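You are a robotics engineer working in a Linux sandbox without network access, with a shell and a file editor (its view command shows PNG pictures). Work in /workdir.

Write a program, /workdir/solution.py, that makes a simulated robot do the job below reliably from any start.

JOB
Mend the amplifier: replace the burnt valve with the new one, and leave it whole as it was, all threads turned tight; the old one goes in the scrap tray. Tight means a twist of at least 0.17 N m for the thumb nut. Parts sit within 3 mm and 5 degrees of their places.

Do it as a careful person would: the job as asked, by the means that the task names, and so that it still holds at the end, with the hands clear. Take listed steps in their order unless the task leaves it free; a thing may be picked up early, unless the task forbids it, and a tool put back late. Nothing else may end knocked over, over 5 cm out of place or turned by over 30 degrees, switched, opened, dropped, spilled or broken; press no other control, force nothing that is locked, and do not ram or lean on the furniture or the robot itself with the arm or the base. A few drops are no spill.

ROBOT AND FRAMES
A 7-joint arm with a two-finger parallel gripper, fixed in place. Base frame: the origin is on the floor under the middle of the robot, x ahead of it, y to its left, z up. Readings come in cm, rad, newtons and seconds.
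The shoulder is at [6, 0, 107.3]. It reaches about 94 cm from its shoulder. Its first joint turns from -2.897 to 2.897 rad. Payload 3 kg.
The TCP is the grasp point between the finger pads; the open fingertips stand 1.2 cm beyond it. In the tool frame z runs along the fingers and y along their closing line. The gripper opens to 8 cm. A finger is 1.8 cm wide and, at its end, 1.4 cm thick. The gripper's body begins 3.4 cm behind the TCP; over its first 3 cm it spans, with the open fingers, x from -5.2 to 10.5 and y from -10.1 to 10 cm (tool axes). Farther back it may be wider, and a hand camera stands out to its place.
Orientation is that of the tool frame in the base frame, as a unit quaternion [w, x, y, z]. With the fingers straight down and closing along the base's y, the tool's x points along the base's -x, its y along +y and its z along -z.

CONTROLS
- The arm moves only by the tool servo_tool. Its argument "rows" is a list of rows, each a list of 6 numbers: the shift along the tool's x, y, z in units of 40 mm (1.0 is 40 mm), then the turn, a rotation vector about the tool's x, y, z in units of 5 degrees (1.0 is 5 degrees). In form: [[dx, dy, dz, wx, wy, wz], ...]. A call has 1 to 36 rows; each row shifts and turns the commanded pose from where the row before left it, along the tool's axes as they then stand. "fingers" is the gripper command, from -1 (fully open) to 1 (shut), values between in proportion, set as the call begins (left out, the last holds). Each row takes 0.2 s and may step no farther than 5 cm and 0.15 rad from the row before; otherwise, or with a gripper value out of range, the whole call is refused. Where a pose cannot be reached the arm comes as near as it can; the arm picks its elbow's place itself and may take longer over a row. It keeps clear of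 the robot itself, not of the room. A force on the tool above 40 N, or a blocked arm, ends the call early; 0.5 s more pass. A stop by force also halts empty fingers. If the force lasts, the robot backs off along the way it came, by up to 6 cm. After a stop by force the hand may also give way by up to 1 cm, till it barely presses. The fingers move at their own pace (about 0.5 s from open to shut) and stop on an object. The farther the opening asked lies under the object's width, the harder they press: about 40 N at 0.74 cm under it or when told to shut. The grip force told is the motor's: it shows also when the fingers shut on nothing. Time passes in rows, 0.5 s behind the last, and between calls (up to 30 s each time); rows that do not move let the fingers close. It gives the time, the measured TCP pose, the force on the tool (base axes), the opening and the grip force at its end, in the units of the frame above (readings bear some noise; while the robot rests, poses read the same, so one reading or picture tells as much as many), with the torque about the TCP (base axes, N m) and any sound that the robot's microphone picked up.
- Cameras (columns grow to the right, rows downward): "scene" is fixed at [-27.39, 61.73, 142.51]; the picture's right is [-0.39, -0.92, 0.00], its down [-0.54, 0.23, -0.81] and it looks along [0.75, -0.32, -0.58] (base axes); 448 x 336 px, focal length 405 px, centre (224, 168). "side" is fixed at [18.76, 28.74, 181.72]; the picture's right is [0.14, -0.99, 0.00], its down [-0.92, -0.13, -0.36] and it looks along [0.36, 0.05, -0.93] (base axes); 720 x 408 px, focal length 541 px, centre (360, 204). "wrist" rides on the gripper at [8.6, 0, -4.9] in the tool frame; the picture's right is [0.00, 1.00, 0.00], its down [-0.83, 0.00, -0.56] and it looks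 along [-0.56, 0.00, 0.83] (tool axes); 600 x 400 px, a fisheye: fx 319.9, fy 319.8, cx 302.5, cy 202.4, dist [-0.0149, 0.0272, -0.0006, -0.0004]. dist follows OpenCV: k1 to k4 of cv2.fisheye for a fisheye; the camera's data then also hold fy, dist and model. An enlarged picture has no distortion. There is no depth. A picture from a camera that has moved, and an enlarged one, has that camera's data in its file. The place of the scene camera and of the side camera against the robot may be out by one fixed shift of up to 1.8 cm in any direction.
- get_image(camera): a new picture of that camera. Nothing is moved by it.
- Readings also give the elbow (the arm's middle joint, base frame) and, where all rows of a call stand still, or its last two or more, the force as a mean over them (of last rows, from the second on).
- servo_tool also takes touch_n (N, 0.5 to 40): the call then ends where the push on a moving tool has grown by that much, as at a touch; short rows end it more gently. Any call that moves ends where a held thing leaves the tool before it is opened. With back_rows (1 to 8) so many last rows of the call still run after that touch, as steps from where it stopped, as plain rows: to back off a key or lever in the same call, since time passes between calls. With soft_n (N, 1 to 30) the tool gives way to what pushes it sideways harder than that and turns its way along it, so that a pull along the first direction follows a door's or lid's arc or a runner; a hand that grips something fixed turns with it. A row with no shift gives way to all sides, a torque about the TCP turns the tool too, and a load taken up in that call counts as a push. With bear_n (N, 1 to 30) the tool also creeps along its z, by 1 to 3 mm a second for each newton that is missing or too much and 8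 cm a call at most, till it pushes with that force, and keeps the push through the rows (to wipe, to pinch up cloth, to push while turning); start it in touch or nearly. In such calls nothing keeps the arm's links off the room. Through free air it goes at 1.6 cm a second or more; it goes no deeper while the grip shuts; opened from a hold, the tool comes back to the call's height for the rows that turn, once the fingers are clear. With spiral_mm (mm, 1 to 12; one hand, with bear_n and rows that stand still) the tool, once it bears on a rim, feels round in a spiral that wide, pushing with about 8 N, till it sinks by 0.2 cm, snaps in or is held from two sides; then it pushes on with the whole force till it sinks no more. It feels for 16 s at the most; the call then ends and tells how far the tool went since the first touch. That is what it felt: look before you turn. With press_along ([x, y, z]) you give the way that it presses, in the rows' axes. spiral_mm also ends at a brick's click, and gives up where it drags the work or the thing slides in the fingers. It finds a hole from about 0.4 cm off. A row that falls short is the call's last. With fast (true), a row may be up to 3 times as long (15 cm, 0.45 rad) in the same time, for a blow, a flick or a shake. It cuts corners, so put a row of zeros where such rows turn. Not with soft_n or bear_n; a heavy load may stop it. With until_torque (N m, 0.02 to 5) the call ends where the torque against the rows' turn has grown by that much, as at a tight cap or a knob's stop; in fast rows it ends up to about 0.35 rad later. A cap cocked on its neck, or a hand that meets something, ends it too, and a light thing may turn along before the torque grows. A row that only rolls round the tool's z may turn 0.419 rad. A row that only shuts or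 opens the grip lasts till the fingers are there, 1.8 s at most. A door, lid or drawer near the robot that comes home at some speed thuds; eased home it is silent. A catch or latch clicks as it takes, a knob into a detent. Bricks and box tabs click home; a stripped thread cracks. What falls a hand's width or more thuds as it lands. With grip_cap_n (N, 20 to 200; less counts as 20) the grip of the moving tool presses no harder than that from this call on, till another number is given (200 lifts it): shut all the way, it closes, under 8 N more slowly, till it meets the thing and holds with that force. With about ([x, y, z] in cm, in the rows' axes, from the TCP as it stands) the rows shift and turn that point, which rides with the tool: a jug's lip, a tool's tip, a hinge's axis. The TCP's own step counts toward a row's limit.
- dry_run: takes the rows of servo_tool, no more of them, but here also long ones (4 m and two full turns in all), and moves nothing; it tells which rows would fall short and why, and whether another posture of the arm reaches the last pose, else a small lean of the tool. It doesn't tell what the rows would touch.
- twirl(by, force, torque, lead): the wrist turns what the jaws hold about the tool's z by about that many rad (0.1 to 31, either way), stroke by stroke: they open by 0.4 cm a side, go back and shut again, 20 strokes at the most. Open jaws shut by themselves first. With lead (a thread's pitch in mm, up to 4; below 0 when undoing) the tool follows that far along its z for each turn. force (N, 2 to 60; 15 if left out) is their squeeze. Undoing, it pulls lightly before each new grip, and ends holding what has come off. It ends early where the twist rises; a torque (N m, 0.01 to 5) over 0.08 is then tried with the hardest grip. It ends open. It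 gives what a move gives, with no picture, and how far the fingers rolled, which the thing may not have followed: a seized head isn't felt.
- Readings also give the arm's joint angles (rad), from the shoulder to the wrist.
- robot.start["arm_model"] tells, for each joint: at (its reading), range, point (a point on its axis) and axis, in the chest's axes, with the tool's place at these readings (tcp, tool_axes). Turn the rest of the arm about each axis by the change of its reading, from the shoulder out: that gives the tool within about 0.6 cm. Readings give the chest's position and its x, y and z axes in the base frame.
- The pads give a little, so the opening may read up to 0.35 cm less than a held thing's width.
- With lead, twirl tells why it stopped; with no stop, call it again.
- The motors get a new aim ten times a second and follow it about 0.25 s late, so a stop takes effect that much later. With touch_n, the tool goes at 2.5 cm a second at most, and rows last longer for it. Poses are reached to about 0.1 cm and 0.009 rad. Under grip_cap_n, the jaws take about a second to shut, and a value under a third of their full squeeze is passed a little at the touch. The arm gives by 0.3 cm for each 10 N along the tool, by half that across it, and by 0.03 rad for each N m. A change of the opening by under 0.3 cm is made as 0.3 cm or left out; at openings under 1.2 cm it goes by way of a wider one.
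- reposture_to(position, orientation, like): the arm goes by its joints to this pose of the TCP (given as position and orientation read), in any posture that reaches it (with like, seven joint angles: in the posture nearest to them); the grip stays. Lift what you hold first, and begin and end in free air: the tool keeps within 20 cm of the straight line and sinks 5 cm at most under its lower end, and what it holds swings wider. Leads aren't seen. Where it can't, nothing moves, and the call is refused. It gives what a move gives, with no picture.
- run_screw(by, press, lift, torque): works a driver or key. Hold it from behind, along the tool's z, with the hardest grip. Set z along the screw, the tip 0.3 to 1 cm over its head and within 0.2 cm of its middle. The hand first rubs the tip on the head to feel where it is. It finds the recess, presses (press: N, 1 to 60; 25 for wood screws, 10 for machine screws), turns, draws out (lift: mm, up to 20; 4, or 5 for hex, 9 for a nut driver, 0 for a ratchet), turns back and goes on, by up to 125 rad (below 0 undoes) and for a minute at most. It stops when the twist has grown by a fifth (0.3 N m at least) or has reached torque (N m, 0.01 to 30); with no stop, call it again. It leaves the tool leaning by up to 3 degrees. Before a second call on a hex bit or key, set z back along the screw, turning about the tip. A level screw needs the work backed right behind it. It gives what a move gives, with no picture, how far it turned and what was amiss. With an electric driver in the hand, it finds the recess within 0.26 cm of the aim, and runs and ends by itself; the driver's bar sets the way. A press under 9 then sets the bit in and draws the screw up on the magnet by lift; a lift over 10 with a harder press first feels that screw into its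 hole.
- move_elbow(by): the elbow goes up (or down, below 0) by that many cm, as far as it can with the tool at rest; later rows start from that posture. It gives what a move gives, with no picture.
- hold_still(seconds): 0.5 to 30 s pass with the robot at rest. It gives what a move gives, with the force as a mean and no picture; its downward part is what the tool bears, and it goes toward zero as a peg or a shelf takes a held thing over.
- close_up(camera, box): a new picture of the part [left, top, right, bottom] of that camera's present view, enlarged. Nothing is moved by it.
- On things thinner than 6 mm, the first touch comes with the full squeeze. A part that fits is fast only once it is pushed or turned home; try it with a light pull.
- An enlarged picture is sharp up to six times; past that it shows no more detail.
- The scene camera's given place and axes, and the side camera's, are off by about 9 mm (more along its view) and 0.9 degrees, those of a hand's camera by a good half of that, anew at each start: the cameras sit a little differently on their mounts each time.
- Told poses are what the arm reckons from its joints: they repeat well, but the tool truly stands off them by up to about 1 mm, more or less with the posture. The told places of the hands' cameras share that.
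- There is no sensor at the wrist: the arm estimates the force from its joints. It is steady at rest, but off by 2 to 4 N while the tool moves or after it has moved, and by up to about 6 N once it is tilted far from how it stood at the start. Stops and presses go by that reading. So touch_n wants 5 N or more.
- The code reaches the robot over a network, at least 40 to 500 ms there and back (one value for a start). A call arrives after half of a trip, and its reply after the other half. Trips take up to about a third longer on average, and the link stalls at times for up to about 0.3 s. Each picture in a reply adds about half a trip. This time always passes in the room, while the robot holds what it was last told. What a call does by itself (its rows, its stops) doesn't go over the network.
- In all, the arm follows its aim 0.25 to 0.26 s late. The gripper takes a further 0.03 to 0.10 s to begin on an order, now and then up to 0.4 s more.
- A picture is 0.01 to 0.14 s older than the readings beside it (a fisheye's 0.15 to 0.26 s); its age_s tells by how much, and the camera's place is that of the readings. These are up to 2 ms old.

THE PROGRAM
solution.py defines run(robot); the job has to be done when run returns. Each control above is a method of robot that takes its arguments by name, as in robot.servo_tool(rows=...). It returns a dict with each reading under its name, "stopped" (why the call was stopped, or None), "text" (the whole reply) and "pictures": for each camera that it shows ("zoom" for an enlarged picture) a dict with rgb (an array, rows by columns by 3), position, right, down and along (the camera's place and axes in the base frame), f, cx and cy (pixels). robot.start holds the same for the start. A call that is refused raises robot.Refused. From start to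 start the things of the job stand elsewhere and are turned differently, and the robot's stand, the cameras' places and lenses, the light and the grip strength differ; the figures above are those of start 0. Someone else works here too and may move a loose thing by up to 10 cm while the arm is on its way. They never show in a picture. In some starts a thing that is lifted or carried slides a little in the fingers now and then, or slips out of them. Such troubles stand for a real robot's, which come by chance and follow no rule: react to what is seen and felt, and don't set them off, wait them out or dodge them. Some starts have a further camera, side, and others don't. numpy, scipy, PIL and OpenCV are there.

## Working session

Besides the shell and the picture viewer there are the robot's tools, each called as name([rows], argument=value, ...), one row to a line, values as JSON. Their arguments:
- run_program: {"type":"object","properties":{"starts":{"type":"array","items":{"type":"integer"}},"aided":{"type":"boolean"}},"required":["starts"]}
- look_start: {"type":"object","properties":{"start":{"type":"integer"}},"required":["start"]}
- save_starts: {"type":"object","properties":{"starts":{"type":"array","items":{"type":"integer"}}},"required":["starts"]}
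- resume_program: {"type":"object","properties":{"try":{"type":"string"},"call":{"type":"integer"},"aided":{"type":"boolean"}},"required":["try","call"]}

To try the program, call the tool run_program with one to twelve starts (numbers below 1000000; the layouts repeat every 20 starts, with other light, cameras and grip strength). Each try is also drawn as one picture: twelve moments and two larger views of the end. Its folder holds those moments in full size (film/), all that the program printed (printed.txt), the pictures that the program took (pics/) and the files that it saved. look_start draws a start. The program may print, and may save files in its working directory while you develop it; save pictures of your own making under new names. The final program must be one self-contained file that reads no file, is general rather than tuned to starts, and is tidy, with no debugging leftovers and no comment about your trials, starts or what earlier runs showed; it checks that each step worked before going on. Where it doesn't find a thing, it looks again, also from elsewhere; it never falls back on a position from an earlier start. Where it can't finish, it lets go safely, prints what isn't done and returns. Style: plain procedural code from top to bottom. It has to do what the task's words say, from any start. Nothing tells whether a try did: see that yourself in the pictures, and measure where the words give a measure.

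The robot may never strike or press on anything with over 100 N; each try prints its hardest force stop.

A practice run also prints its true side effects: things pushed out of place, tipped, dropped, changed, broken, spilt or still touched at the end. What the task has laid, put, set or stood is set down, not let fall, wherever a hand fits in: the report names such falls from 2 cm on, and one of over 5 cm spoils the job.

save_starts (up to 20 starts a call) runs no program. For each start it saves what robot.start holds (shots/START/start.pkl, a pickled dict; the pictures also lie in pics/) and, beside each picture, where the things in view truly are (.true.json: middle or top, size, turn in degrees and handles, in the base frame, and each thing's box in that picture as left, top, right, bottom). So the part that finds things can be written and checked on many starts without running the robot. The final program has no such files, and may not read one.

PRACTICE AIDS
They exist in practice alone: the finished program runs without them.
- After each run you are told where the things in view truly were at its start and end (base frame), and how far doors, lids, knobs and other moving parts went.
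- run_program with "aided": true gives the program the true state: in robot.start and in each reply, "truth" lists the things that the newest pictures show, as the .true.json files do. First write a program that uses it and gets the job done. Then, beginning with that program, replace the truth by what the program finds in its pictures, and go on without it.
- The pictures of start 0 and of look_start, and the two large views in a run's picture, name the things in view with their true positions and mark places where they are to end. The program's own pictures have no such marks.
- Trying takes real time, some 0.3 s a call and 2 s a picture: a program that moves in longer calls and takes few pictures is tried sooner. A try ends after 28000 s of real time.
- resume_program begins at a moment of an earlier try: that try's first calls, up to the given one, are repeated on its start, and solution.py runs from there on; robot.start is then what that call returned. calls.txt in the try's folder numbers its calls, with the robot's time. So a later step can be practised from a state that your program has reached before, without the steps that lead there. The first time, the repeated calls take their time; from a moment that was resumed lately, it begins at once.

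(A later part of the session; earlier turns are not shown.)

```bash
cd /workdir; mkdir -p dev; cat > dev/base.py <<'EOF'
import math
import numpy as np
import cv2
from scipy.spatial.transform import Rotation as Rot

UP = np.array([0.0, 0.0, 1.0])

def unit(v):
    v = np.asarray(v, float)
    return v / np.linalg.norm(v)

def pose_of(r):
    w, x, y, z = r["orientation"]
    return np.array(r["position"], float), Rot.from_quat([x, y, z, w]).as_matrix()

def quat_of(R):
    x, y, z, w = Rot.from_matrix(R).as_quat()
    return [float(w), float(x), float(y), float(z)]

def frame(z, x):
    z = unit(z); x = np.asarray(x, float); x = unit(x - z * (x @ z))
    return np.column_stack([x, np.cross(z, x), z])

def heading(a):
    return np.array([math.cos(a), math.sin(a), 0.0])

def down(a, pitch=0.0):
    """fingers down, camera looking toward heading a; pitch>0 leans the fingers toward a"""
    h = heading(a)
    return frame(-UP * math.cos(pitch) + h * math.sin(pitch), -h * math.cos(pitch) - UP * math.sin(pitch))

def rows_between(p0, R0, p1, R1, step=4.0, turn=0.14):
    rv = Rot.from_matrix(R0.T @ R1).as_rotvec()
    n = max(1, math.ceil(np.linalg.norm(p1 - p0) / step), math.ceil(np.linalg.norm(rv) / turn))
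    rows, R = [], R0
    dR = Rot.from_rotvec(rv / n).as_matrix()
    for _ in range(n):
        rows.append([*(R.T @ (p1 - p0) / n / 4.0), *(np.degrees(rv / n) / 5.0)])
        R = R @ dR
    return [[float(v) for v in r] for r in rows]

S = {}
def note(r, tag=""):
    S["last"] = r
    print(tag, "t=%.1f" % r["t"], r["position"], "F", r["ft_force"], "M", r["moment"], "w", r["gripper_width"], r["grip_force"], "q", r["joint angles"], "stop:", r["stopped"])
    return r

def go(robot, p, R=None, step=4.0, turn=0.14, tag="go", **kw):
    p0, R0 = pose_of(S["last"])
    R = R0 if R is None else R
    rows = rows_between(p0, R0, np.asarray(p, float), R, step, turn)
    for i in range(0, len(rows), 36):
        r = robot.servo_tool(rows=rows[i:i + 36], **kw)
        note(r, tag)
        if r["stopped"]:
            break
    p1, R1 = pose_of(r)
    print("     err", np.round(p1 - p, 2), round(float(np.linalg.norm(Rot.from_matrix(R.T @ R1).as_rotvec())), 4))
    return r

CAM_P = np.array([8.6, 0, -4.9]); CAM_A = np.array([-0.56, 0, 0.83])
def view_pose(target, a, dist, pitch=0.0):
    R = down(a, pitch)
    return np.asarray(target, float) - R @ (CAM_P + unit(CAM_A) * dist), R

def truth(r, name):
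    return [t for t in r["truth"] if t["name"] == name]
EOF
cat dev/base.py > solution.py; cat >> solution.py <<'EOF'

def run(robot):
    S["last"] = robot.start
    print(robot.start.keys())
    print(robot.start["truth"])
    a = math.radians(45)
    r = go(robot, [50, 36, 112], down(a, math.radians(25)))
    print(r["text"]); print(r.keys(), r["pictures"].keys())
    r = robot.get_image(camera="wrist")
    print(r["text"]); print(r.keys(), r["pictures"].keys())
    for box in ([150, 0, 450, 200], [150, 150, 450, 350]):
        r = robot.close_up(camera="wrist", box=box)
        print(r["text"]); print({k: (v if k != "rgb" else v.shape) for k, v in r["pictures"]["zoom"].items()})
    r = robot.close_up(camera="side", box=[110, 0, 360, 190])
    p, R = view_pose([53.3, 39.8, 85], a, 24)
    go(robot, p, R)
    robot.get_image(camera="wrist")
    robot.close_up(camera="wrist", box=[150, 100, 450, 300])
    go(robot, [36, 52, 105], down(a))
    p, R = view_pose([30, 58, 75], a, 22)
    go(robot, p, R)
    robot.get_image(camera="wrist")
    robot.close_up(camera="wrist", box=[150, 100, 450, 300])
    p, R = view_pose([25.7, 62, 75.5], math.radians(104), 16)
    go(robot, p, R)
    robot.close_up(camera="wrist", box=[200, 130, 400, 270])
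    go(robot, [30, 55, 100], down(a))
    p, R = view_pose([25.7, 62, 75.5], math.radians(190), 16)
    go(robot, p + [0, 0, 10], R)
    go(robot, p, R)
    r = robot.close_up(camera="wrist", box=[180, 130, 420, 270])
    print(r["truth"])
EOF
```

```text
(no output)
```

run_program(starts=[0], aided=true)

```text
start 0: the program ran to its end; ended at 31 s after 18 calls; force stops 0; side effects: none; picture: runs/003_start0/film.png
truly, at the start (base frame, cm): retainer bar middle [53.3, 39.8, 88.4], turned -45.0 degrees; valve middle [50.7, 42.3, 83.2], turned -45.0 degrees; valve middle [25.7, 62.0, 75.5], turned 104.0 degrees; thumb nut middle [46.7, 46.3, 89.5], turned -45.0 degrees; thumb nut middle [59.8, 33.3, 89.5], turned -45.0 degrees; burnt valve middle [55.8, 37.3, 83.2], turned -45.0 degrees; scrap tray top [70.9, 20.7, 74.4], turned -45.0 degrees
truly, at the end (base frame, cm): retainer bar middle [53.3, 39.8, 88.4], turned -45.0 degrees; valve middle [50.7, 42.3, 83.2], turned -45.0 degrees; valve middle [25.7, 62.0, 75.5], turned 104.0 degrees; thumb nut middle [46.7, 46.3, 89.5], turned -45.0 degrees; thumb nut middle [59.8, 33.3, 89.5], turned -45.0 degrees; burnt valve middle [55.8, 37.3, 83.2], turned -45.0 degrees; scrap tray top [70.9, 20.7, 74.4], turned -45.0 degrees; valve holder middle [32.8, 54.7, 75.1], turned -45.0 degrees; knurled bushing middle [10.2, 69.3, 74.4], turned -45.0 degrees; knurled bushing middle [6.5, 65.6, 74.4], turned -45.0 degrees; knurled bushing middle [2.8, 69.3, 74.4], turned -45.0 degrees; valve amplifier middle [55.6, 42.1, 82.1], turned -45.0 degrees; washer rest middle [-7.5, 82.9, 74.7], turned -45.0 degrees
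=23.2 [30.11, 54.87, 99.95] F [0.6, 1.5, -1.3] M [-0.18, -0.02, 0.03] w 8.0 0.0 q [0.623, 0.262, 0.565, 1.967, -0.168, 0.956, 0.496] stop: None
     err [ 0.11 -0.13 -0.05] 0.011
go t=28.1 [25.99, 62.06, 93.98] F [-0.3, -0.4, -0.1] M [0.11, 0.01, 0.03] w 8.0 0.0 q [0.497, 0.663, 0.897, 1.758, -0.604, 1.025, -1.702] stop: None
     err [-0.05 -0.    0.12] 0.0107
go t=29.8 [26.06, 62.09, 83.8] F [0.4, 0.2, 0.6] M [0.12, 0.04, 0.02] w 8.0 0.2 q [0.583, 0.815, 0.766, 1.766, -0.728, 0.867, -1.625] stop: None
     err [ 0.02  0.03 -0.06] 0.0046
[{'name': 'retainer bar', 'centre': [53.3, 39.8, 88.4], 'size': [21.2, 2.4, 1.0], 'yaw': -45.0, 'tilt': 0, 'foot_top_z': [87.9, 88.9]}, {'name': 'valve', 'centre': [50.7, 42.3, 83.2], 'size': [3.2, 3.2, 9.1], 'yaw': -45.0, 'tilt': 0, 'foot_top_z': [78.6, 87.7]}, {'name': 'valve', 'centre': [25.7, 62.0, 75.5], 'size': [3.2, 3.2, 9.1], 'yaw': 104.0, 'tilt': 92, 'foot_top_z': [73.5, 77.6]}, {'name': 'thumb nut', 'centre': [46.7, 46.3, 89.5], 'size': [2.5, 2.5, 1.3], 'yaw': -45.0, 'tilt': 0, 'foot_top_z': [88.9, 90.2]}, {'name': 'thumb nut', 'centre': [59.8, 33.3, 89.5], 'size': [2.5, 2.5, 1.3], 'yaw': -45.0, 'tilt': 0, 'foot_top_z': [88.9, 90.2]}, {'name': 'burnt valve', 'centre': [55.8, 37.3, 83.2], 'size': [3.2, 3.2, 9.1], 'yaw': -45.0, 'tilt': 0, 'foot_top_z': [78.6, 87.7]}, {'name': 'scrap tray', 'top': [70.9, 20.7, 74.4], 'size': [10.4, 15.4], 'yaw': -45.0}, {'name': 'valve holder', 'centre': [32.8, 54.7, 75.1], 'size': [6.0, 6.0, 2.2], 'yaw': -45.0, 'tilt': 0, 'foot_top_z': [74.0, 76.2]}, {'name': 'knurled bushing', 'centre': [10.2, 69.3, 74.4], 'size': [2.1, 2.1, 0.9], 'yaw': -45.0, 'tilt': 0, 'foot_top_z': [74.0, 74.9]}, {'name': 'knurled bushing', 'centre': [6.5, 65.6, 74.4], 'size': [2.1, 2.1, 0.9], 'yaw': -45.0, 'tilt': 0, 'foot_top_z':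 [74.0, 74.9]}, {'name': 'knurled bushing', 'centre': [6.5, 73.0, 74.4], 'size': [2.1, 2.1, 0.9], 'yaw': -45.0, 'tilt': 0, 'foot_top_z': [74.0, 74.9]}, {'name': 'knurled bushing', 'centre': [2.8, 69.3, 74.4], 'size': [2.1, 2.1, 0.9], 'yaw': -45.0, 'tilt': 0, 'foot_top_z': [74.0, 74.9]}, {'name': 'bone nut', 'centre': [-0.5, 75.9, 75.1], 'size': [0.5, 3.8, 1.1], 'yaw': 45.0, 'tilt': 0, 'foot_top_z': [74.6, 75.7]}, {'name': 'valve amplifier', 'centre': [55.6, 42.1, 82.1], 'size': [30.0, 18.4, 16.3], 'yaw': -45.0, 'tilt': 0, 'foot_top_z': [74.0, 90.3]}, {'name': 'washer rest', 'centre': [-7.5, 82.9, 74.7], 'size': [25.0, 4.4, 1.5], 'yaw': -45.0, 'tilt': 0, 'foot_top_z': [74.0, 75.5]}]
```

```bash
cd /workdir; ls runs/003_start0 runs/003_start0/pics runs/003_start0/film; cut -c1-400 runs/003_start0/printed.txt | head -90; cat runs/003_start0/calls.txt | cut -c1-200
```

```text
runs/003_start0:
calls.txt
film
film.png
pics
printed.txt
solution.py

runs/003_start0/film:
00_0s.png
01_5s.png
02_5s.png
03_10s.png
04_10s.png
05_15s.png
06_15s.png
07_23s.png
08_23s.png
09_30s.png
10_30s.png
11_31s.png

runs/003_start0/pics:
000_scene.json
000_scene.png
000_side.json
000_side.png
000_wrist.json
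000_wrist.png
002_wrist.json
002_wrist.png
003_zoom.json
003_zoom.png
005_zoom.json
005_zoom.png
006_zoom.json
006_zoom.png
008_wrist.json
008_wrist.png
010_zoom.json
010_zoom.png
014_wrist.json
014_wrist.png
015_zoom.json
015_zoom.png
017_zoom.json
017_zoom.png
023_zoom.json
023_zoom.png
dict_keys(['stopped', 'text', 't', 'position', 'orientation', 'ft_force', 'moment', 'gripper_width', 'grip_force', 'joint angles', 'elbow', 'chest position', 'chest axes', 'truth', 'pictures', 'arm_model'])
[{'name': 'retainer bar', 'centre': [53.3, 39.8, 88.4], 'size': [21.2, 2.4, 1.0], 'yaw': -45.0, 'tilt': 0, 'foot_top_z': [87.9, 88.9]}, {'name': 'valve', 'centre': [50.7, 42.3, 83.2], 'size': [3.2, 3.2, 9.1], 'yaw': -45.0, 'tilt': 0, 'foot_top_z': [78.6, 87.7]}, {'name': 'valve', 'centre': [25.7, 62.0, 75.5], 'size': [3.2, 3.2, 9.1], 'yaw': 104.0, 'tilt': 92, 'foot_top_z': [73.5, 77.6]}, {'name': 
go t=3.8 [50.08, 36.0, 112.01] F [0.5, -1.3, 1.0] M [-0.02, 0.08, 0.11] w 8.0 0.0 q [0.323, -0.171, 0.346, 2.269, 0.188, 0.606, -0.241] stop: None
     err [0.08 0.   0.01] 0.0049
t: 3.8
position: [50.08, 36.0, 112.01]
orientation: [0.199, -0.373, 0.902, 0.085]
ft_force: [0.5, -1.3, 1.0]
moment: [-0.02, 0.08, 0.11]
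gripper_width: 8.0
grip_force: 0.0
joint angles: [0.323, -0.171, 0.346, 2.269, 0.188, 0.606, -0.241]
elbow: [7.29, 3.38, 139.81]
joints allow a turn about the tool's z of: [2.793, -3.491]
chest position: [0.02, 0.01, 107.33]
chest axes: [[1.0, 0.0, 0.0], [0.0, 1.0, 0.0], [0.0, 0.0, 1.0]]
dict_keys(['stopped', 'text', 't', 'position', 'orientation', 'ft_force', 'moment', 'gripper_width', 'grip_force', 'joint angles', 'elbow', "joints allow a turn about the tool's z of", 'chest position', 'chest axes', 'truth', 'pictures']) dict_keys([])
taken
dict_keys(['stopped', 'text', 'taken', 'truth', 'pictures']) dict_keys(['wrist'])
1.57 times; it has an f, cx and cy of its own
{'position': array([ 43.15,  28.99, 112.74]), 'right': array([-0.7074,  0.7068,  0.0045]), 'down': array([0.3641, 0.3589, 0.8594]), 'along': array([ 0.6058,  0.6096, -0.5113]), 'f': 502.4, 'cx': 305.8, 'cy': 504.8, 'age_s': 0.206, 'rgb': (600, 600, 3)}
1.70 times; it has an f, cx and cy of its own
{'position': array([ 43.15,  28.99, 112.74]), 'right': array([-0.7074,  0.7068,  0.0045]), 'down': array([0.3641, 0.3589, 0.8594]), 'along': array([ 0.6058,  0.6096, -0.5113]), 'f': 543.7, 'cx': 305.6, 'cy': 200.6, 'age_s': 0.234, 'rgb': (600, 600, 3)}
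go t=9.6 [49.9, 36.32, 99.96] F [0.4, -1.2, 0.7] M [0.2, 0.05, 0.06] w 8.0 0.1 q [0.323, 0.152, 0.379, 2.082, -0.075, 0.918, -0.04] stop: None
     err [ 0.01 -0.07 -0.04] 0.0031
go t=13.4 [35.98, 52.04, 105.0] F [1.0, -0.7, -0.3] M [0.19, 0.14, 0.11] w 8.0 0.0 q [0.555, 0.201, 0.527, 1.897, -0.122, 1.073, 0.349] stop: None
     err [-0.02  0.04  0.  ] 0.0082
go t=15.4 [27.21, 55.42, 88.43] F [0.5, 0.2, -0.7] M [-0.01, -0.03, 0.14] w 8.0 0.1 q [0.724, 0.443, 0.492, 2.047, -0.305, 0.726, 0.618] stop: None
     err [-0.17  0.04  0.09] 0.0078
go t=19.7 [25.78, 61.7, 83.83] F [1.0, -0.4, 0.7] M [0.15, 0.02, 0.11] w 8.0 0.1 q [0.719, 0.719, 0.593, 1.805, -0.546, 0.785, -0.223] stop: None
     err [-0.    0.04 -0.03] 0.0043
go t=23.2 [30.11, 54.87, 99.95] F [0.6, 1.5, -1.3] M [-0.18, -0.02, 0.03] w 8.0 0.0 q [0.623, 0.262, 0.565, 1.967, -0.168, 0.956, 0.496] stop: None
     err [ 0.11 -0.13 -0.05] 0.011
go t=28.1 [25.99, 62.06, 93.98] F [-0.3, -0.4, -0.1] M [0.11, 0.01, 0.03] w 8.0 0.0 q [0.497, 0.663, 0.897, 1.758, -0.604, 1.025, -1.702] stop: None
     err [-0.05 -0.    0.12] 0.0107
go t=29.8 [26.06, 62.09, 83.8] F [0.4, 0.2, 0.6] M [0.12, 0.04, 0.02] w 8.0 0.2 q [0.583, 0.815, 0.766, 1.766, -0.728, 0.867, -1.625] stop: None
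     err [ 0.02  0.03 -0.06] 0.0046
[{'name': 'retainer bar', 'centre': [53.3, 39.8, 88.4], 'size': [21.2, 2.4, 1.0], 'yaw': -45.0, 'tilt': 0, 'foot_top_z': [87.9, 88.9]}, {'name': 'valve', 'centre': [50.7, 42.3, 83.2], 'size': [3.2, 3.2, 9.1], 'yaw': -45.0, 'tilt': 0, 'foot_top_z': [78.6, 87.7]}, {'name': 'valve', 'centre': [25.7, 62.0, 75.5], 'size': [3.2, 3.2, 9.1], 'yaw': 104.0, 'tilt': 92, 'foot_top_z': [73.5, 77.6]}, {'name': 
1 3.8 s servo_tool
2 4.3 s get_image
3 5.1 s close_up
4 5.9 s close_up
5 6.8 s close_up
6 9.6 s servo_tool
7 10.1 s get_image
8 10.8 s close_up
9 13.4 s servo_tool
10 15.4 s servo_tool
11 15.9 s get_image
12 16.8 s close_up
13 19.7 s servo_tool
14 20.3 s close_up
15 23.2 s servo_tool
16 28.1 s servo_tool
17 29.8 s servo_tool
18 30.2 s close_up
```

View /workdir/runs/003_start0/pics/002_wrist.png

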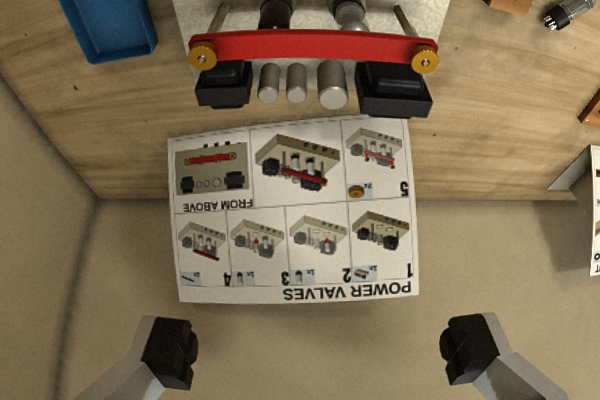

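View /workdir/runs/003_start0/pics/005_zoom.png

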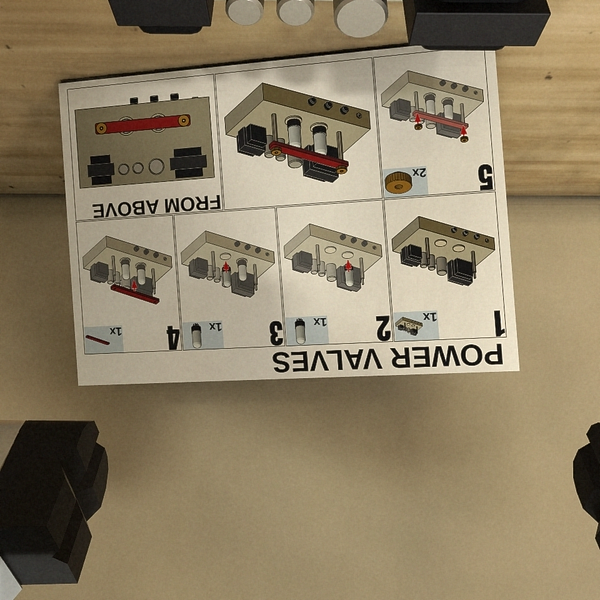

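View /workdir/runs/003_start0/pics/006_zoom.png

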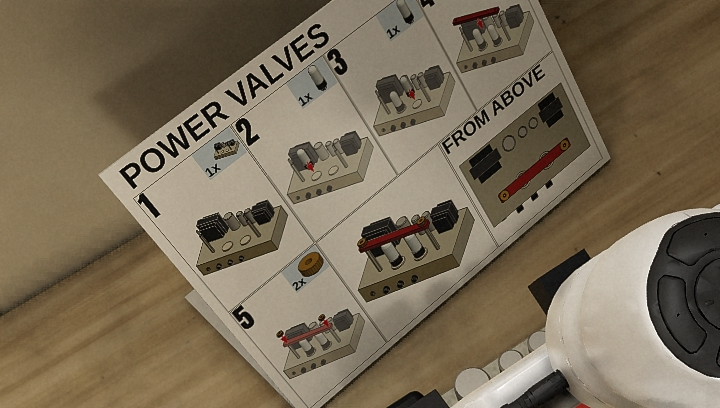

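View /workdir/runs/003_start0/pics/010_zoom.png

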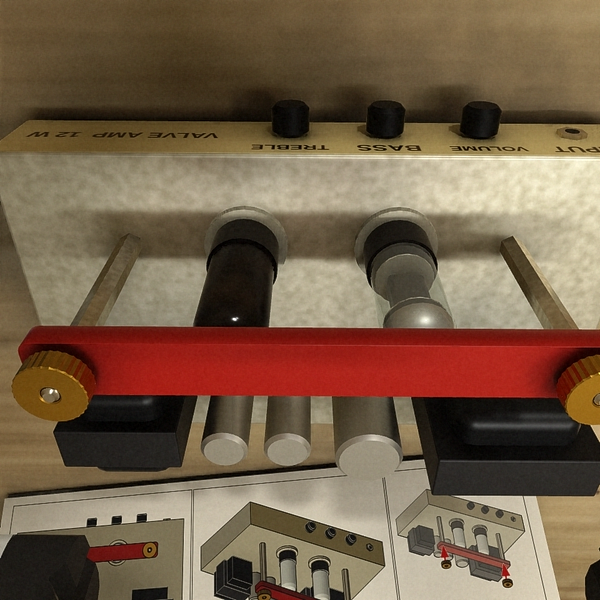

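View /workdir/runs/003_start0/pics/015_zoom.png

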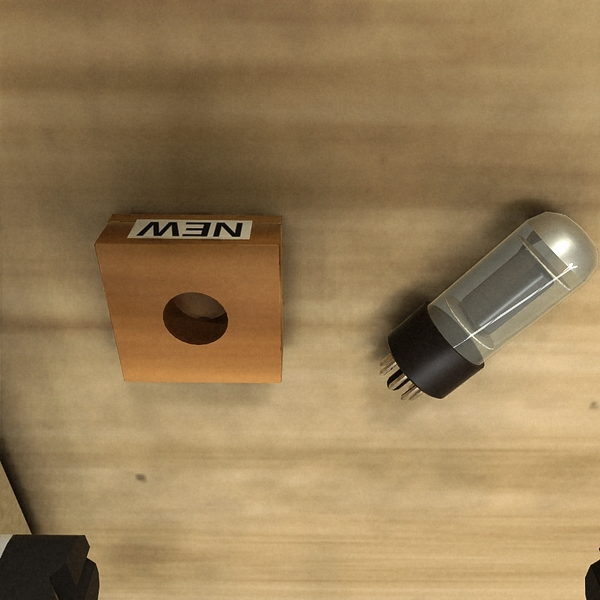

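View /workdir/runs/003_start0/pics/017_zoom.png

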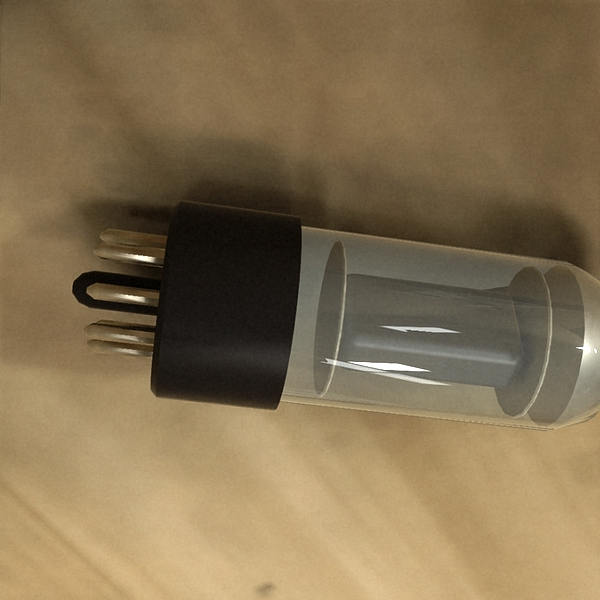

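View /workdir/runs/003_start0/pics/023_zoom.png

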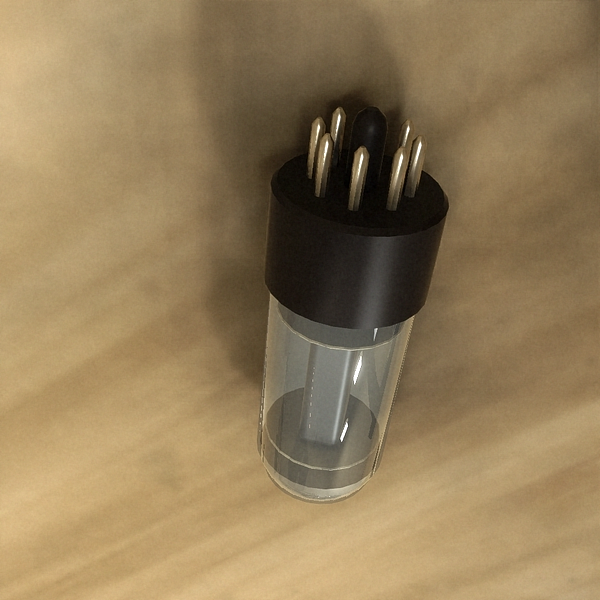

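```bash
cd /workdir; cat dev/base.py > solution.py; cat >> solution.py <<'EOF'

def grip_cmd(width):
    return float(np.clip(1 - width / 4.0, -1, 1))

def run(robot):
    S["last"] = robot.start
    a = math.radians(45)
    R = down(a)
    n = np.array([46.75, 46.3, 90.35])
    go(robot, n + [0, 0, 10], R, fingers=grip_cmd(4.0))
    robot.get_image(camera="wrist")
    go(robot, n + [0, 0, 2], R, step=2)
    robot.close_up(camera="wrist", box=[220, 240, 380, 400])
    r = go(robot, n, R, step=1, touch_n=8)
    r = note(robot.servo_tool(rows=[[0] * 6] * 2))
    robot.get_image(camera="wrist")
    robot.close_up(camera="wrist", box=[220, 240, 380, 400])
    r = note(robot.servo_tool(rows=[[0] * 6] * 3, fingers=1, grip_cap_n=20))
    print(r["text"])
    robot.close_up(camera="wrist", box=[220, 240, 380, 400])
    for i in range(3):
        r = note(robot.twirl(by=-6.28, force=20, lead=-1.0))
        print(r["text"])
        r = robot.close_up(camera="wrist", box=[220, 240, 380, 400])
        print(truth(r, "thumb nut"))
EOF
```

```text
(no output)
```

run_program(starts=[0], aided=true)

```text
start 0: the program ran to its end; ended at 108 s after 16 calls; force stops 0; side effects: none; picture: runs/004_start0/film.png
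truly, at the start (base frame, cm): retainer bar middle [53.3, 39.8, 88.4], turned -45.0 degrees; valve middle [50.7, 42.3, 83.2], turned -45.0 degrees; valve middle [25.7, 62.0, 75.5], turned 104.0 degrees; thumb nut middle [46.7, 46.3, 89.5], turned -45.0 degrees; thumb nut middle [59.8, 33.3, 89.5], turned -45.0 degrees; burnt valve middle [55.8, 37.3, 83.2], turned -45.0 degrees; scrap tray top [70.9, 20.7, 74.4], turned -45.0 degrees
truly, at the end (base frame, cm): retainer bar middle [53.3, 39.8, 88.4], turned -45.0 degrees; valve middle [50.7, 42.3, 83.2], turned -45.0 degrees; valve middle [25.7, 62.0, 75.5], turned 104.0 degrees; thumb nut middle [46.7, 46.3, 89.8], turned -49.0 degrees; thumb nut middle [59.8, 33.3, 89.5], turned -45.0 degrees; burnt valve middle [55.8, 37.3, 83.2], turned -45.0 degrees; scrap tray top [70.9, 20.7, 74.4], turned -45.0 degrees; valve amplifier middle [55.6, 42.1, 82.1], turned -45.0 degrees; valve holder middle [32.8, 54.7, 75.1], turned -45.0 degrees; amplifier leaflet middle [78.9, 60.9, 87.3], turned -36.0 degrees; scrap tray middle [70.9, 20.7, 75.5], turned -45.0 degrees
] F [0.2, 0.3, -0.1] M [0.08, -0.05, 0.01] w 3.83 0.0 q [-0.003, 0.646, 0.935, 1.927, -0.661, 0.908, -2.656] stop: None
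t: 40.9
position: [46.69, 46.27, 90.52]
orientation: [-0.002, 0.924, 0.382, 0.001]
ft_force: [0.2, 0.3, -0.1]
mean force: [0.19, 0.28, -0.06]
moment: [0.08, -0.05, 0.01]
gripper_width: 3.83
grip_force: 0.0
joint angles: [-0.003, 0.646, 0.935, 1.927, -0.661, 0.908, -2.656]
elbow: [28.99, 6.62, 129.59]
chest position: [0.02, 0.01, 107.33]
chest axes: [[1.0, 0.0, 0.0], [0.0, 1.0, 0.0], [0.0, 0.0, 1.0]]
fingers rolled: -6.283
strokes: 3
[{'name': 'thumb nut', 'centre': [46.7, 46.3, 89.6], 'size': [2.5, 2.5, 1.3], 'yaw': -47.0, 'tilt': 0, 'foot_top_z': [89.0, 90.3]}, {'name': 'thumb nut', 'centre': [59.8, 33.3, 89.5], 'size': [2.5, 2.5, 1.3], 'yaw': -45.0, 'tilt': 0, 'foot_top_z': [88.9, 90.2]}]
 t=73.8 [46.69, 46.27, 90.62] F [-0.3, -0.2, 0.2] M [0.1, 0.1, -0.03] w 3.83 0.1 q [0.024, 0.62, 0.901, 1.932, -0.623, 0.89, -2.676] stop: None
t: 73.8
position: [46.69, 46.27, 90.62]
orientation: [-0.001, 0.925, 0.379, 0.001]
ft_force: [-0.3, -0.2, 0.2]
mean force: [-0.37, -0.24, 0.26]
moment: [0.1, 0.1, -0.03]
gripper_width: 3.83
grip_force: 0.1
joint angles: [0.024, 0.62, 0.901, 1.932, -0.623, 0.89, -2.676]
elbow: [28.4, 7.02, 130.01]
chest position: [0.02, 0.01, 107.33]
chest axes: [[1.0, 0.0, 0.0], [0.0, 1.0, 0.0], [0.0, 0.0, 1.0]]
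fingers rolled: -6.283
strokes: 3
[{'name': 'thumb nut', 'centre': [46.7, 46.3, 89.7], 'size': [2.5, 2.5, 1.3], 'yaw': -48.0, 'tilt': 0, 'foot_top_z': [89.1, 90.4]}, {'name': 'thumb nut', 'centre': [59.8, 33.3, 89.5], 'size': [2.5, 2.5, 1.3], 'yaw': -45.0, 'tilt': 0, 'foot_top_z': [88.9, 90.2]}]
 t=106.8 [46.73, 46.28, 90.78] F [1.5, 0.0, 0.5] M [0.06, 0.21, 0.17] w 3.83 0.0 q [0.04, 0.607, 0.883, 1.929, -0.595, 0.89, -2.691] stop: None
t: 106.8
position: [46.73, 46.28, 90.78]
orientation: [-0.002, 0.925, 0.379, -0.001]
ft_force: [1.5, 0.0, 0.5]
mean force: [1.53, 0.02, 0.48]
moment: [0.06, 0.21, 0.17]
gripper_width: 3.83
grip_force: 0.0
joint angles: [0.04, 0.607, 0.883, 1.929, -0.595, 0.89, -2.691]
elbow: [28.12, 7.31, 130.28]
chest position: [0.02, 0.01, 107.33]
chest axes: [[1.0, 0.0, 0.0], [0.0, 1.0, 0.0], [0.0, 0.0, 1.0]]
fingers rolled: -6.283
strokes: 3
[{'name': 'thumb nut', 'centre': [46.7, 46.3, 89.8], 'size': [2.5, 2.5, 1.3], 'yaw': -49.0, 'tilt': 0, 'foot_top_z': [89.2, 90.5]}, {'name': 'thumb nut', 'centre': [59.8, 33.3, 89.5], 'size': [2.5, 2.5, 1.3], 'yaw': -45.0, 'tilt': 0, 'foot_top_z': [88.9, 90.2]}]
```

```bash
cd /workdir; cat > dev/mont.py <<'EOF'
import sys,cv2,numpy as np,os
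def mont(files,out,cols=3,size=None):
    ims=[]
    for f in files:
        im=cv2.imread(f) if isinstance(f,str) else f
        if size: 
            s=size/max(im.shape[:2]); im=cv2.resize(im,None,fx=s,fy=s,interpolation=cv2.INTER_AREA)
        if isinstance(f,str): cv2.putText(im,os.path.basename(f)[:-4],(3,14),0,0.5,(0,255,255),1)
        ims.append(im)
    H=max(i.shape[0] for i in ims);W=max(i.shape[1] for i in ims)
    ims=[np.pad(i,((0,H-i.shape[0]),(0,W-i.shape[1]),(0,0))) for i in ims]
    while len(ims)%cols: ims.append(np.zeros_like(ims[0]))
    cv2.imwrite(out,np.vstack([np.hstack(ims[i:i+cols]) for i in range(0,len(ims),cols)]))
if __name__=='__main__':
    mont(sys.argv[3:],'/workdir/tmp/m.png',int(sys.argv[1]),int(sys.argv[2]))
EOF
ls runs/004_start0/pics/*.png; cut -c1-250 runs/004_start0/printed.txt | head -24; python3 dev/mont.py 3 450 $(ls runs/004_start0/pics/*.png | tail -n +4 | grep -v 'xx' | sed -n '2,6p;8p')
```

```text
runs/004_start0/pics/000_scene.png
runs/004_start0/pics/000_side.png
runs/004_start0/pics/000_wrist.png
runs/004_start0/pics/002_wrist.png
runs/004_start0/pics/005_zoom.png
runs/004_start0/pics/008_wrist.png
runs/004_start0/pics/010_zoom.png
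runs/004_start0/pics/012_zoom.png
runs/004_start0/pics/015_zoom.png
runs/004_start0/pics/018_zoom.png
runs/004_start0/pics/021_zoom.png
go t=4.4 [46.81, 46.23, 100.5] F [-1.3, -0.7, -0.1] M [0.0, -0.05, 0.09] w 4.0 0.0 q [0.386, 0.304, 0.501, 1.885, -0.175, 0.997, 0.182] stop: None
     err [ 0.06 -0.07  0.15] 0.0056
go t=7.4 [46.74, 46.33, 92.24] F [0.9, -0.2, 2.0] M [0.08, 0.11, 0.08] w 4.0 0.1 q [0.415, 0.422, 0.463, 1.95, -0.253, 0.822, 0.227] stop: None
     err [-0.01  0.03 -0.11] 0.0054
go t=10.8 [46.68, 46.35, 90.41] F [1.8, -0.8, 0.2] M [0.21, 0.18, 0.19] w 4.0 0.0 q [0.421, 0.456, 0.454, 1.955, -0.264, 0.789, 0.232] stop: None
     err [-0.07  0.05  0.06] 0.0088
 t=12.2 [46.73, 46.4, 90.38] F [1.7, -1.0, -0.4] M [0.24, 0.16, 0.13] w 4.0 0.1 q [0.422, 0.457, 0.452, 1.951, -0.264, 0.789, 0.232] stop: None
 t=16.3 [46.77, 46.33, 90.37] F [4.2, -0.7, -0.5] M [0.07, 0.21, 0.17] w 2.44 17.3 q [0.424, 0.459, 0.45, 1.946, -0.265, 0.799, 0.234] stop: None
t: 16.3
position: [46.77, 46.33, 90.37]
orientation: [-0.003, -0.383, 0.924, 0.001]
ft_force: [4.2, -0.7, -0.5]
mean force: [3.38, -0.78, -0.44]
moment: [0.07, 0.21, 0.17]
gripper_width: 2.44
grip_force: 17.3
joint angles: [0.424, 0.459, 0.45, 1.946, -0.265, 0.799, 0.234]
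elbow: [23.39, 11.81, 132.29]
joints allow a turn about the tool's z of: [2.094, -4.363]
chest position: [0.03, 0.01, 107.33]
chest axes: [[1.0, 0.0, -0.0001], [0.0, 1.0, 0.0], [0.0001, 0.0, 1.0]]
 t=40.9 [46.69, 46.27, 90.52] F [0.2, 0.3, -0.1] M [0.08, -0.05, 0.01] w 3.83 0.0 q [-0.003, 0.646, 0.935, 1.927, -0.661, 0.908, -2.656] stop: None
t: 40.9
position: [46.69, 46.27, 90.52]
```

View /workdir/tmp/m.png

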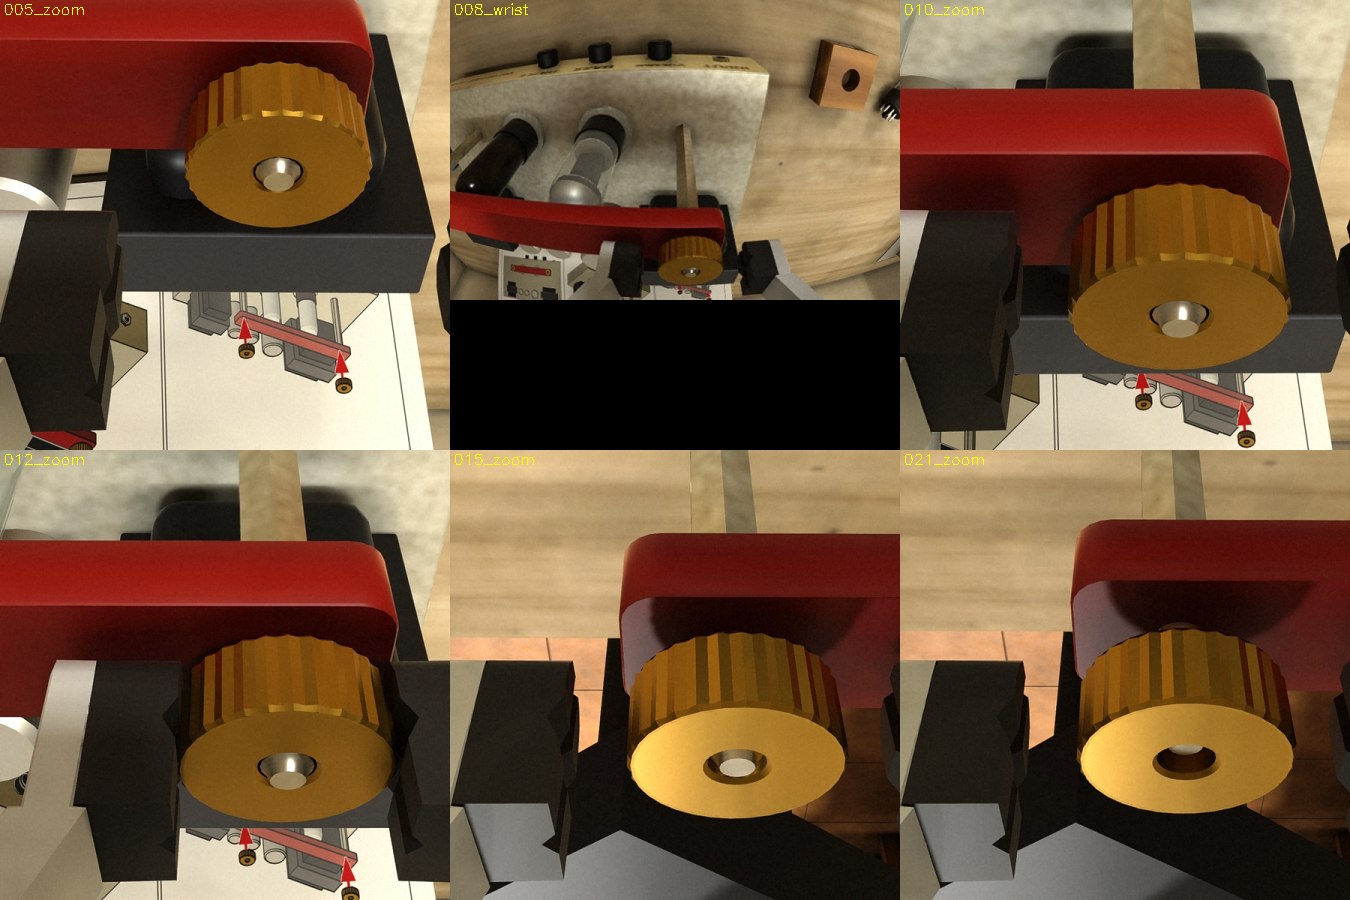

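```bash
cd /workdir; cat >> dev/base.py <<'EOF'

def grip_cmd(width):
    return float(np.clip(1 - width / 4.0, -1, 1))

def brief(r):
    skip = ("t:", "position", "orientation", "ft_force", "moment", "gripper_width", "grip_force", "joint angles", "elbow", "chest", "joints allow")
    print("     ", [l for l in r["text"].split("\n") if not l.startswith(skip)])
    return r

def tr(r, *names):
    for t in r["truth"]:
        if t["name"] in names:
            print("      T", t["name"], t.get("centre"), t["yaw"], t.get("tilt"), t.get("foot_top_z"))
EOF
cat dev/base.py > solution.py; cat >> solution.py <<'EOF'

def run(robot):
    S["last"] = robot.start
    print(robot.start.keys())
    for i in range(4):
        r = brief(note(robot.twirl(by=-25, force=20, lead=-1.0)))
        z = robot.close_up(camera="wrist", box=[220, 240, 380, 400])
        tr(z, "thumb nut")
        if r["gripper_width"] < 2.8:
            break
    p, R = pose_of(r)
    go(robot, p + [0, 0, 2.0], R, step=0.5)
    z = robot.close_up(camera="wrist", box=[220, 240, 380, 400])
    tr(z, "thumb nut")
EOF
```

```text
(no output)
```

resume_program(try="runs/004_start0", call=15, aided=true)

```text
start 0: the program ran to its end; ended at 201 s after 6 calls; force stops 0; side effects: retainer nut is still touched; picture: runs/005_start0/film.png
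truly, at the start (base frame, cm): retainer bar middle [53.3, 39.8, 88.4], turned -45.0 degrees; valve middle [50.7, 42.3, 83.2], turned -45.0 degrees; valve middle [25.7, 62.0, 75.5], turned 104.0 degrees; thumb nut middle [46.7, 46.3, 89.5], turned -45.0 degrees; thumb nut middle [59.8, 33.3, 89.5], turned -45.0 degrees; burnt valve middle [55.8, 37.3, 83.2], turned -45.0 degrees; scrap tray top [70.9, 20.7, 74.4], turned -45.0 degrees
truly, at the end (base frame, cm): retainer bar middle [53.3, 39.8, 88.4], turned -45.0 degrees; valve middle [50.7, 42.3, 83.2], turned -45.0 degrees; valve middle [25.7, 62.0, 75.5], turned 104.0 degrees; thumb nut middle [46.7, 46.3, 92.6], turned -9.0 degrees; thumb nut middle [59.8, 33.3, 89.5], turned -45.0 degrees; burnt valve middle [55.8, 37.3, 83.2], turned -45.0 degrees; scrap tray top [70.9, 20.7, 74.4], turned -45.0 degrees; valve amplifier middle [55.6, 42.1, 82.1], turned -45.0 degrees; valve holder middle [32.8, 54.7, 75.1], turned -45.0 degrees; amplifier leaflet middle [78.9, 60.9, 87.3], turned -36.0 degrees; scrap tray middle [70.9, 20.7, 75.5], turned -45.0 degrees
dict_keys(['stopped', 'text', 't', 'position', 'orientation', 'ft_force', 'mean force', 'moment', 'gripper_width', 'grip_force', 'joint angles', 'elbow', 'chest position', 'chest axes', 'fingers rolled', 'strokes', 'truth', 'pictures', 'arm_model'])
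 t=178.9 [46.73, 46.27, 91.16] F [-0.6, 0.4, 0.0] M [0.05, 0.06, 0.03] w 3.77 0.1 q [-0.049, 0.674, 0.998, 1.92, -0.707, 0.946, -3.51] stop: None
      ['mean force: [-0.63, 0.36, -0.03]', 'fingers rolled: -16.581', 'strokes: 6']
      T thumb nut [46.7, 46.3, 90.1] 171.0 0 [89.5, 90.8]
      T thumb nut [59.8, 33.3, 89.5] -45.0 0 [88.9, 90.2]
 t=197.4 [46.73, 46.34, 91.73] F [-0.3, -0.3, -0.6] M [0.11, 0.0, 0.05] w 2.38 19.2 q [-0.052, 0.663, 1.004, 1.92, -0.698, 0.948, -3.513] stop: it has come off its thread and is still held
      ['fingers rolled: -3.142', 'strokes: 2', 'stopped: it has come off its thread and is still held']
      T thumb nut [46.7, 46.3, 90.6] -9.0 0 [90.0, 91.3]
      T thumb nut [59.8, 33.3, 89.5] -45.0 0 [88.9, 90.2]
go t=199.9 [46.7, 46.32, 93.75] F [0.4, -0.1, -1.9] M [0.07, 0.12, 0.03] w 2.38 18.9 q [-0.075, 0.634, 1.037, 1.913, -0.667, 0.979, -3.531] stop: None
     err [-0.03 -0.02  0.02] 0.0
      T thumb nut [46.7, 46.3, 92.6] -9.0 0 [92.0, 93.3]
      T thumb nut [59.8, 33.3, 89.5] -45.0 0 [88.9, 90.2]
```

```bash
cd /workdir; python3 dev/mont.py 3 450 $(ls runs/005_start0/pics/*zoom.png | tail -3); cat runs/005_start0/calls.txt | tail -8
```

```text
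14 74.4 s close_up
15 106.8 s twirl
16 178.9 s twirl
17 179.4 s close_up
18 197.4 s twirl
19 197.9 s close_up
20 199.9 s servo_tool
21 200.5 s close_up
```

View /workdir/tmp/m.png

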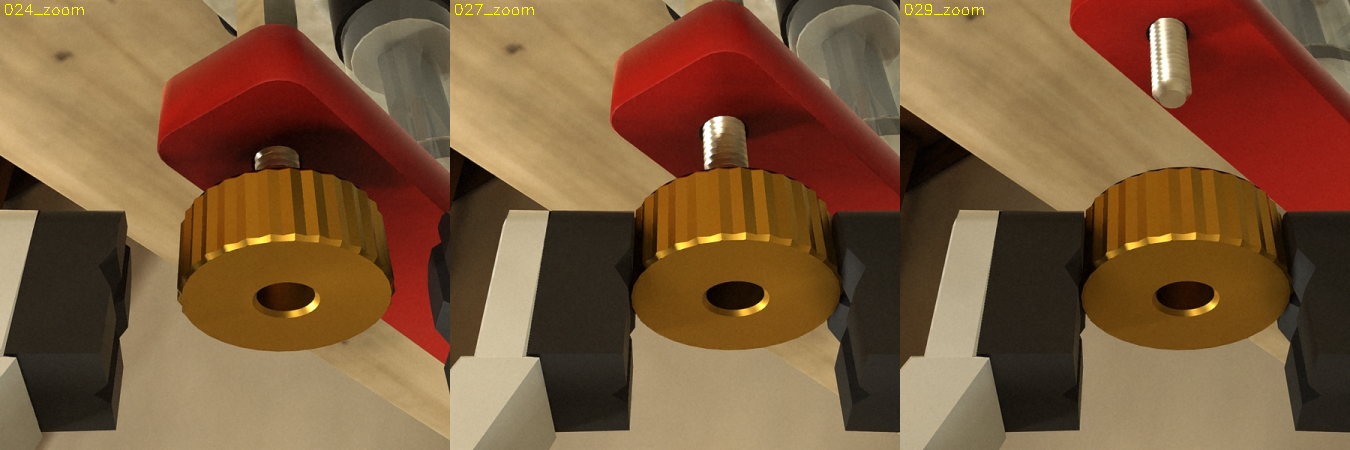

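```bash
cd /workdir; cat > dev/tools.py <<'EOF'
import pickle,json,numpy as np,cv2,math,glob,os
def start(s): return pickle.load(open(f'/workdir/shots/{s}/start.pkl','rb'))
def things(s):
    T={}
    for c in ('side','scene','wrist'):
        f=f'/workdir/shots/{s}/pics/000_{c}.true.json'
        if os.path.exists(f):
            for t in json.load(open(f))['things']:
                T[(t['name'],tuple(t.get('centre',t.get('top'))))]=t
    return list(T.values())
def amp(s):
    b=[t for t in things(s) if t['name']=='retainer bar'][0]
    a=math.radians(b['yaw'])
    return np.array(b['centre'][:2]+[0]),np.array([math.cos(a),math.sin(a),0]),np.array([-math.sin(a),math.cos(a),0])
def load(f):
    d=json.load(open(f[:-4]+'.json'))
    d={k:(np.array(v) if isinstance(v,list) else v) for k,v in d.items()}
    d['rgb']=cv2.imread(f)[:,:,::-1].copy()
    return d
def proj(pic,P):
    d=np.asarray(P,float)-pic['position']
    x,y,z=d@pic['right'],d@pic['down'],d@pic['along']
    if 'dist' in pic:
        r=np.hypot(x,y);th=np.arctan2(r,z);k=pic['dist']
        td=th*(1+k[0]*th**2+k[1]*th**4+k[2]*th**6+k[3]*th**8)
        s=td/np.maximum(r,1e-9)
        return np.stack([pic['cx']+pic['f']*x*s,pic['cy']+pic['fy']*y*s],-1)
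    return np.stack([pic['cx']+pic['f']*x/z,pic['cy']+pic['f']*y/z],-1)
def ortho(pic,o,u,v,z,ur,vr,res):
    U,V=np.meshgrid(np.arange(ur[0],ur[1],res),np.arange(vr[1],vr[0],-res))
    P=o*[1,1,0]+U[...,None]*u+V[...,None]*v+[0,0,z]
    q=proj(pic,P).astype(np.float32)
    return cv2.remap(pic['rgb'],q[...,0],q[...,1],cv2.INTER_LINEAR)
EOF
cd dev; python3 -c "
from tools import *
from mont import mont
ims=[]
for s in range(20):
    o,u,v=amp(s)
    out='%2d robot u,v= %6.1f %6.1f'%(s,(np.array([6,0,0])-o)@u,(np.array([6,0,0])-o)@v)
    for t in things(s):
        c=np.array(t.get('centre',t.get('top')))
        if t['name']=='valve' and t['tilt']>45 or t['name'] in('valve holder','amplifier leaflet'):
            out+=' | %s %.1f %.1f yaw %.0f'%(t['name'],(c-o)@u,(c-o)@v,(t['yaw']-math.degrees(math.atan2(u[1],u[0]))+180)%360-180)
    print(out)
    if s in (0,1,6,9,13,18):
        im=ortho(start(s)['pictures']['side'],o,u,v,74,(-70,65),(-35,55),0.2)[:,:,::-1].copy()
        for k in range(-70,65,10): cv2.line(im,(int((k+70)/.2),0),(int((k+70)/.2),450),(255,255,255) if k else (0,0,255),1)
        for k in range(-30,55,10): cv2.line(im,(0,int((55-k)/.2)),(700,int((55-k)/.2)),(255,255,255) if k else (0,0,255),1)
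        ims.append(im)
mont(ims,'../tmp/m.png',2)
"
```

```text
 0 robot u,v=   -5.3  -61.6 | valve -35.2 -3.8 yaw 149
 1 robot u,v=  -13.8  -51.5 | valve -17.5 -12.0 yaw -12
 2 robot u,v=  -25.3  -56.6 | valve -3.0 -12.0 yaw 2
 3 robot u,v=  -15.3  -56.6 | valve -29.4 3.5 yaw -48 | valve holder -25.0 -4.0 yaw 0
 4 robot u,v=  -10.3  -51.5 | valve -24.4 1.6 yaw 100
 5 robot u,v=  -13.7  -56.6 | valve -25.7 5.5 yaw -30
 6 robot u,v=  -10.3  -51.5 | valve -17.9 -13.9 yaw -126 | valve holder -25.0 -4.0 yaw 0 | amplifier leaflet 7.8 29.3 yaw -7
 7 robot u,v=  -18.7  -66.5 | valve -24.5 -5.3 yaw -153 | valve holder -29.6 -7.6 yaw -15
 8 robot u,v=  -30.3  -56.6 | valve -19.7 6.2 yaw -124 | valve holder -25.0 -4.0 yaw 0
 9 robot u,v=  -10.3  -71.6 | valve -16.4 -12.4 yaw 25
10 robot u,v=  -15.3  -56.6 | valve -14.8 -14.4 yaw -15
11 robot u,v=  -20.3  -51.5 | valve -31.6 5.0 yaw -13
12 robot u,v=  -10.3  -71.6 | valve -29.7 -3.0 yaw 66
13 robot u,v=   -5.2  -61.5 | valve -18.5 7.6 yaw 12
14 robot u,v=  -25.2  -61.6 | valve -21.9 -10.0 yaw 163
15 robot u,v=  -20.2  -71.6 | valve -34.4 -5.2 yaw 74
16 robot u,v=   -5.3  -66.5 | valve -19.0 5.1 yaw 33
17 robot u,v=  -10.3  -66.5 | valve -21.1 -10.6 yaw -75
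18 robot u,v=  -14.5  -54.8 | valve -18.5 -2.2 yaw 179
19 robot u,v=  -33.7  -61.6 | valve -19.9 2.7 yaw -102
```

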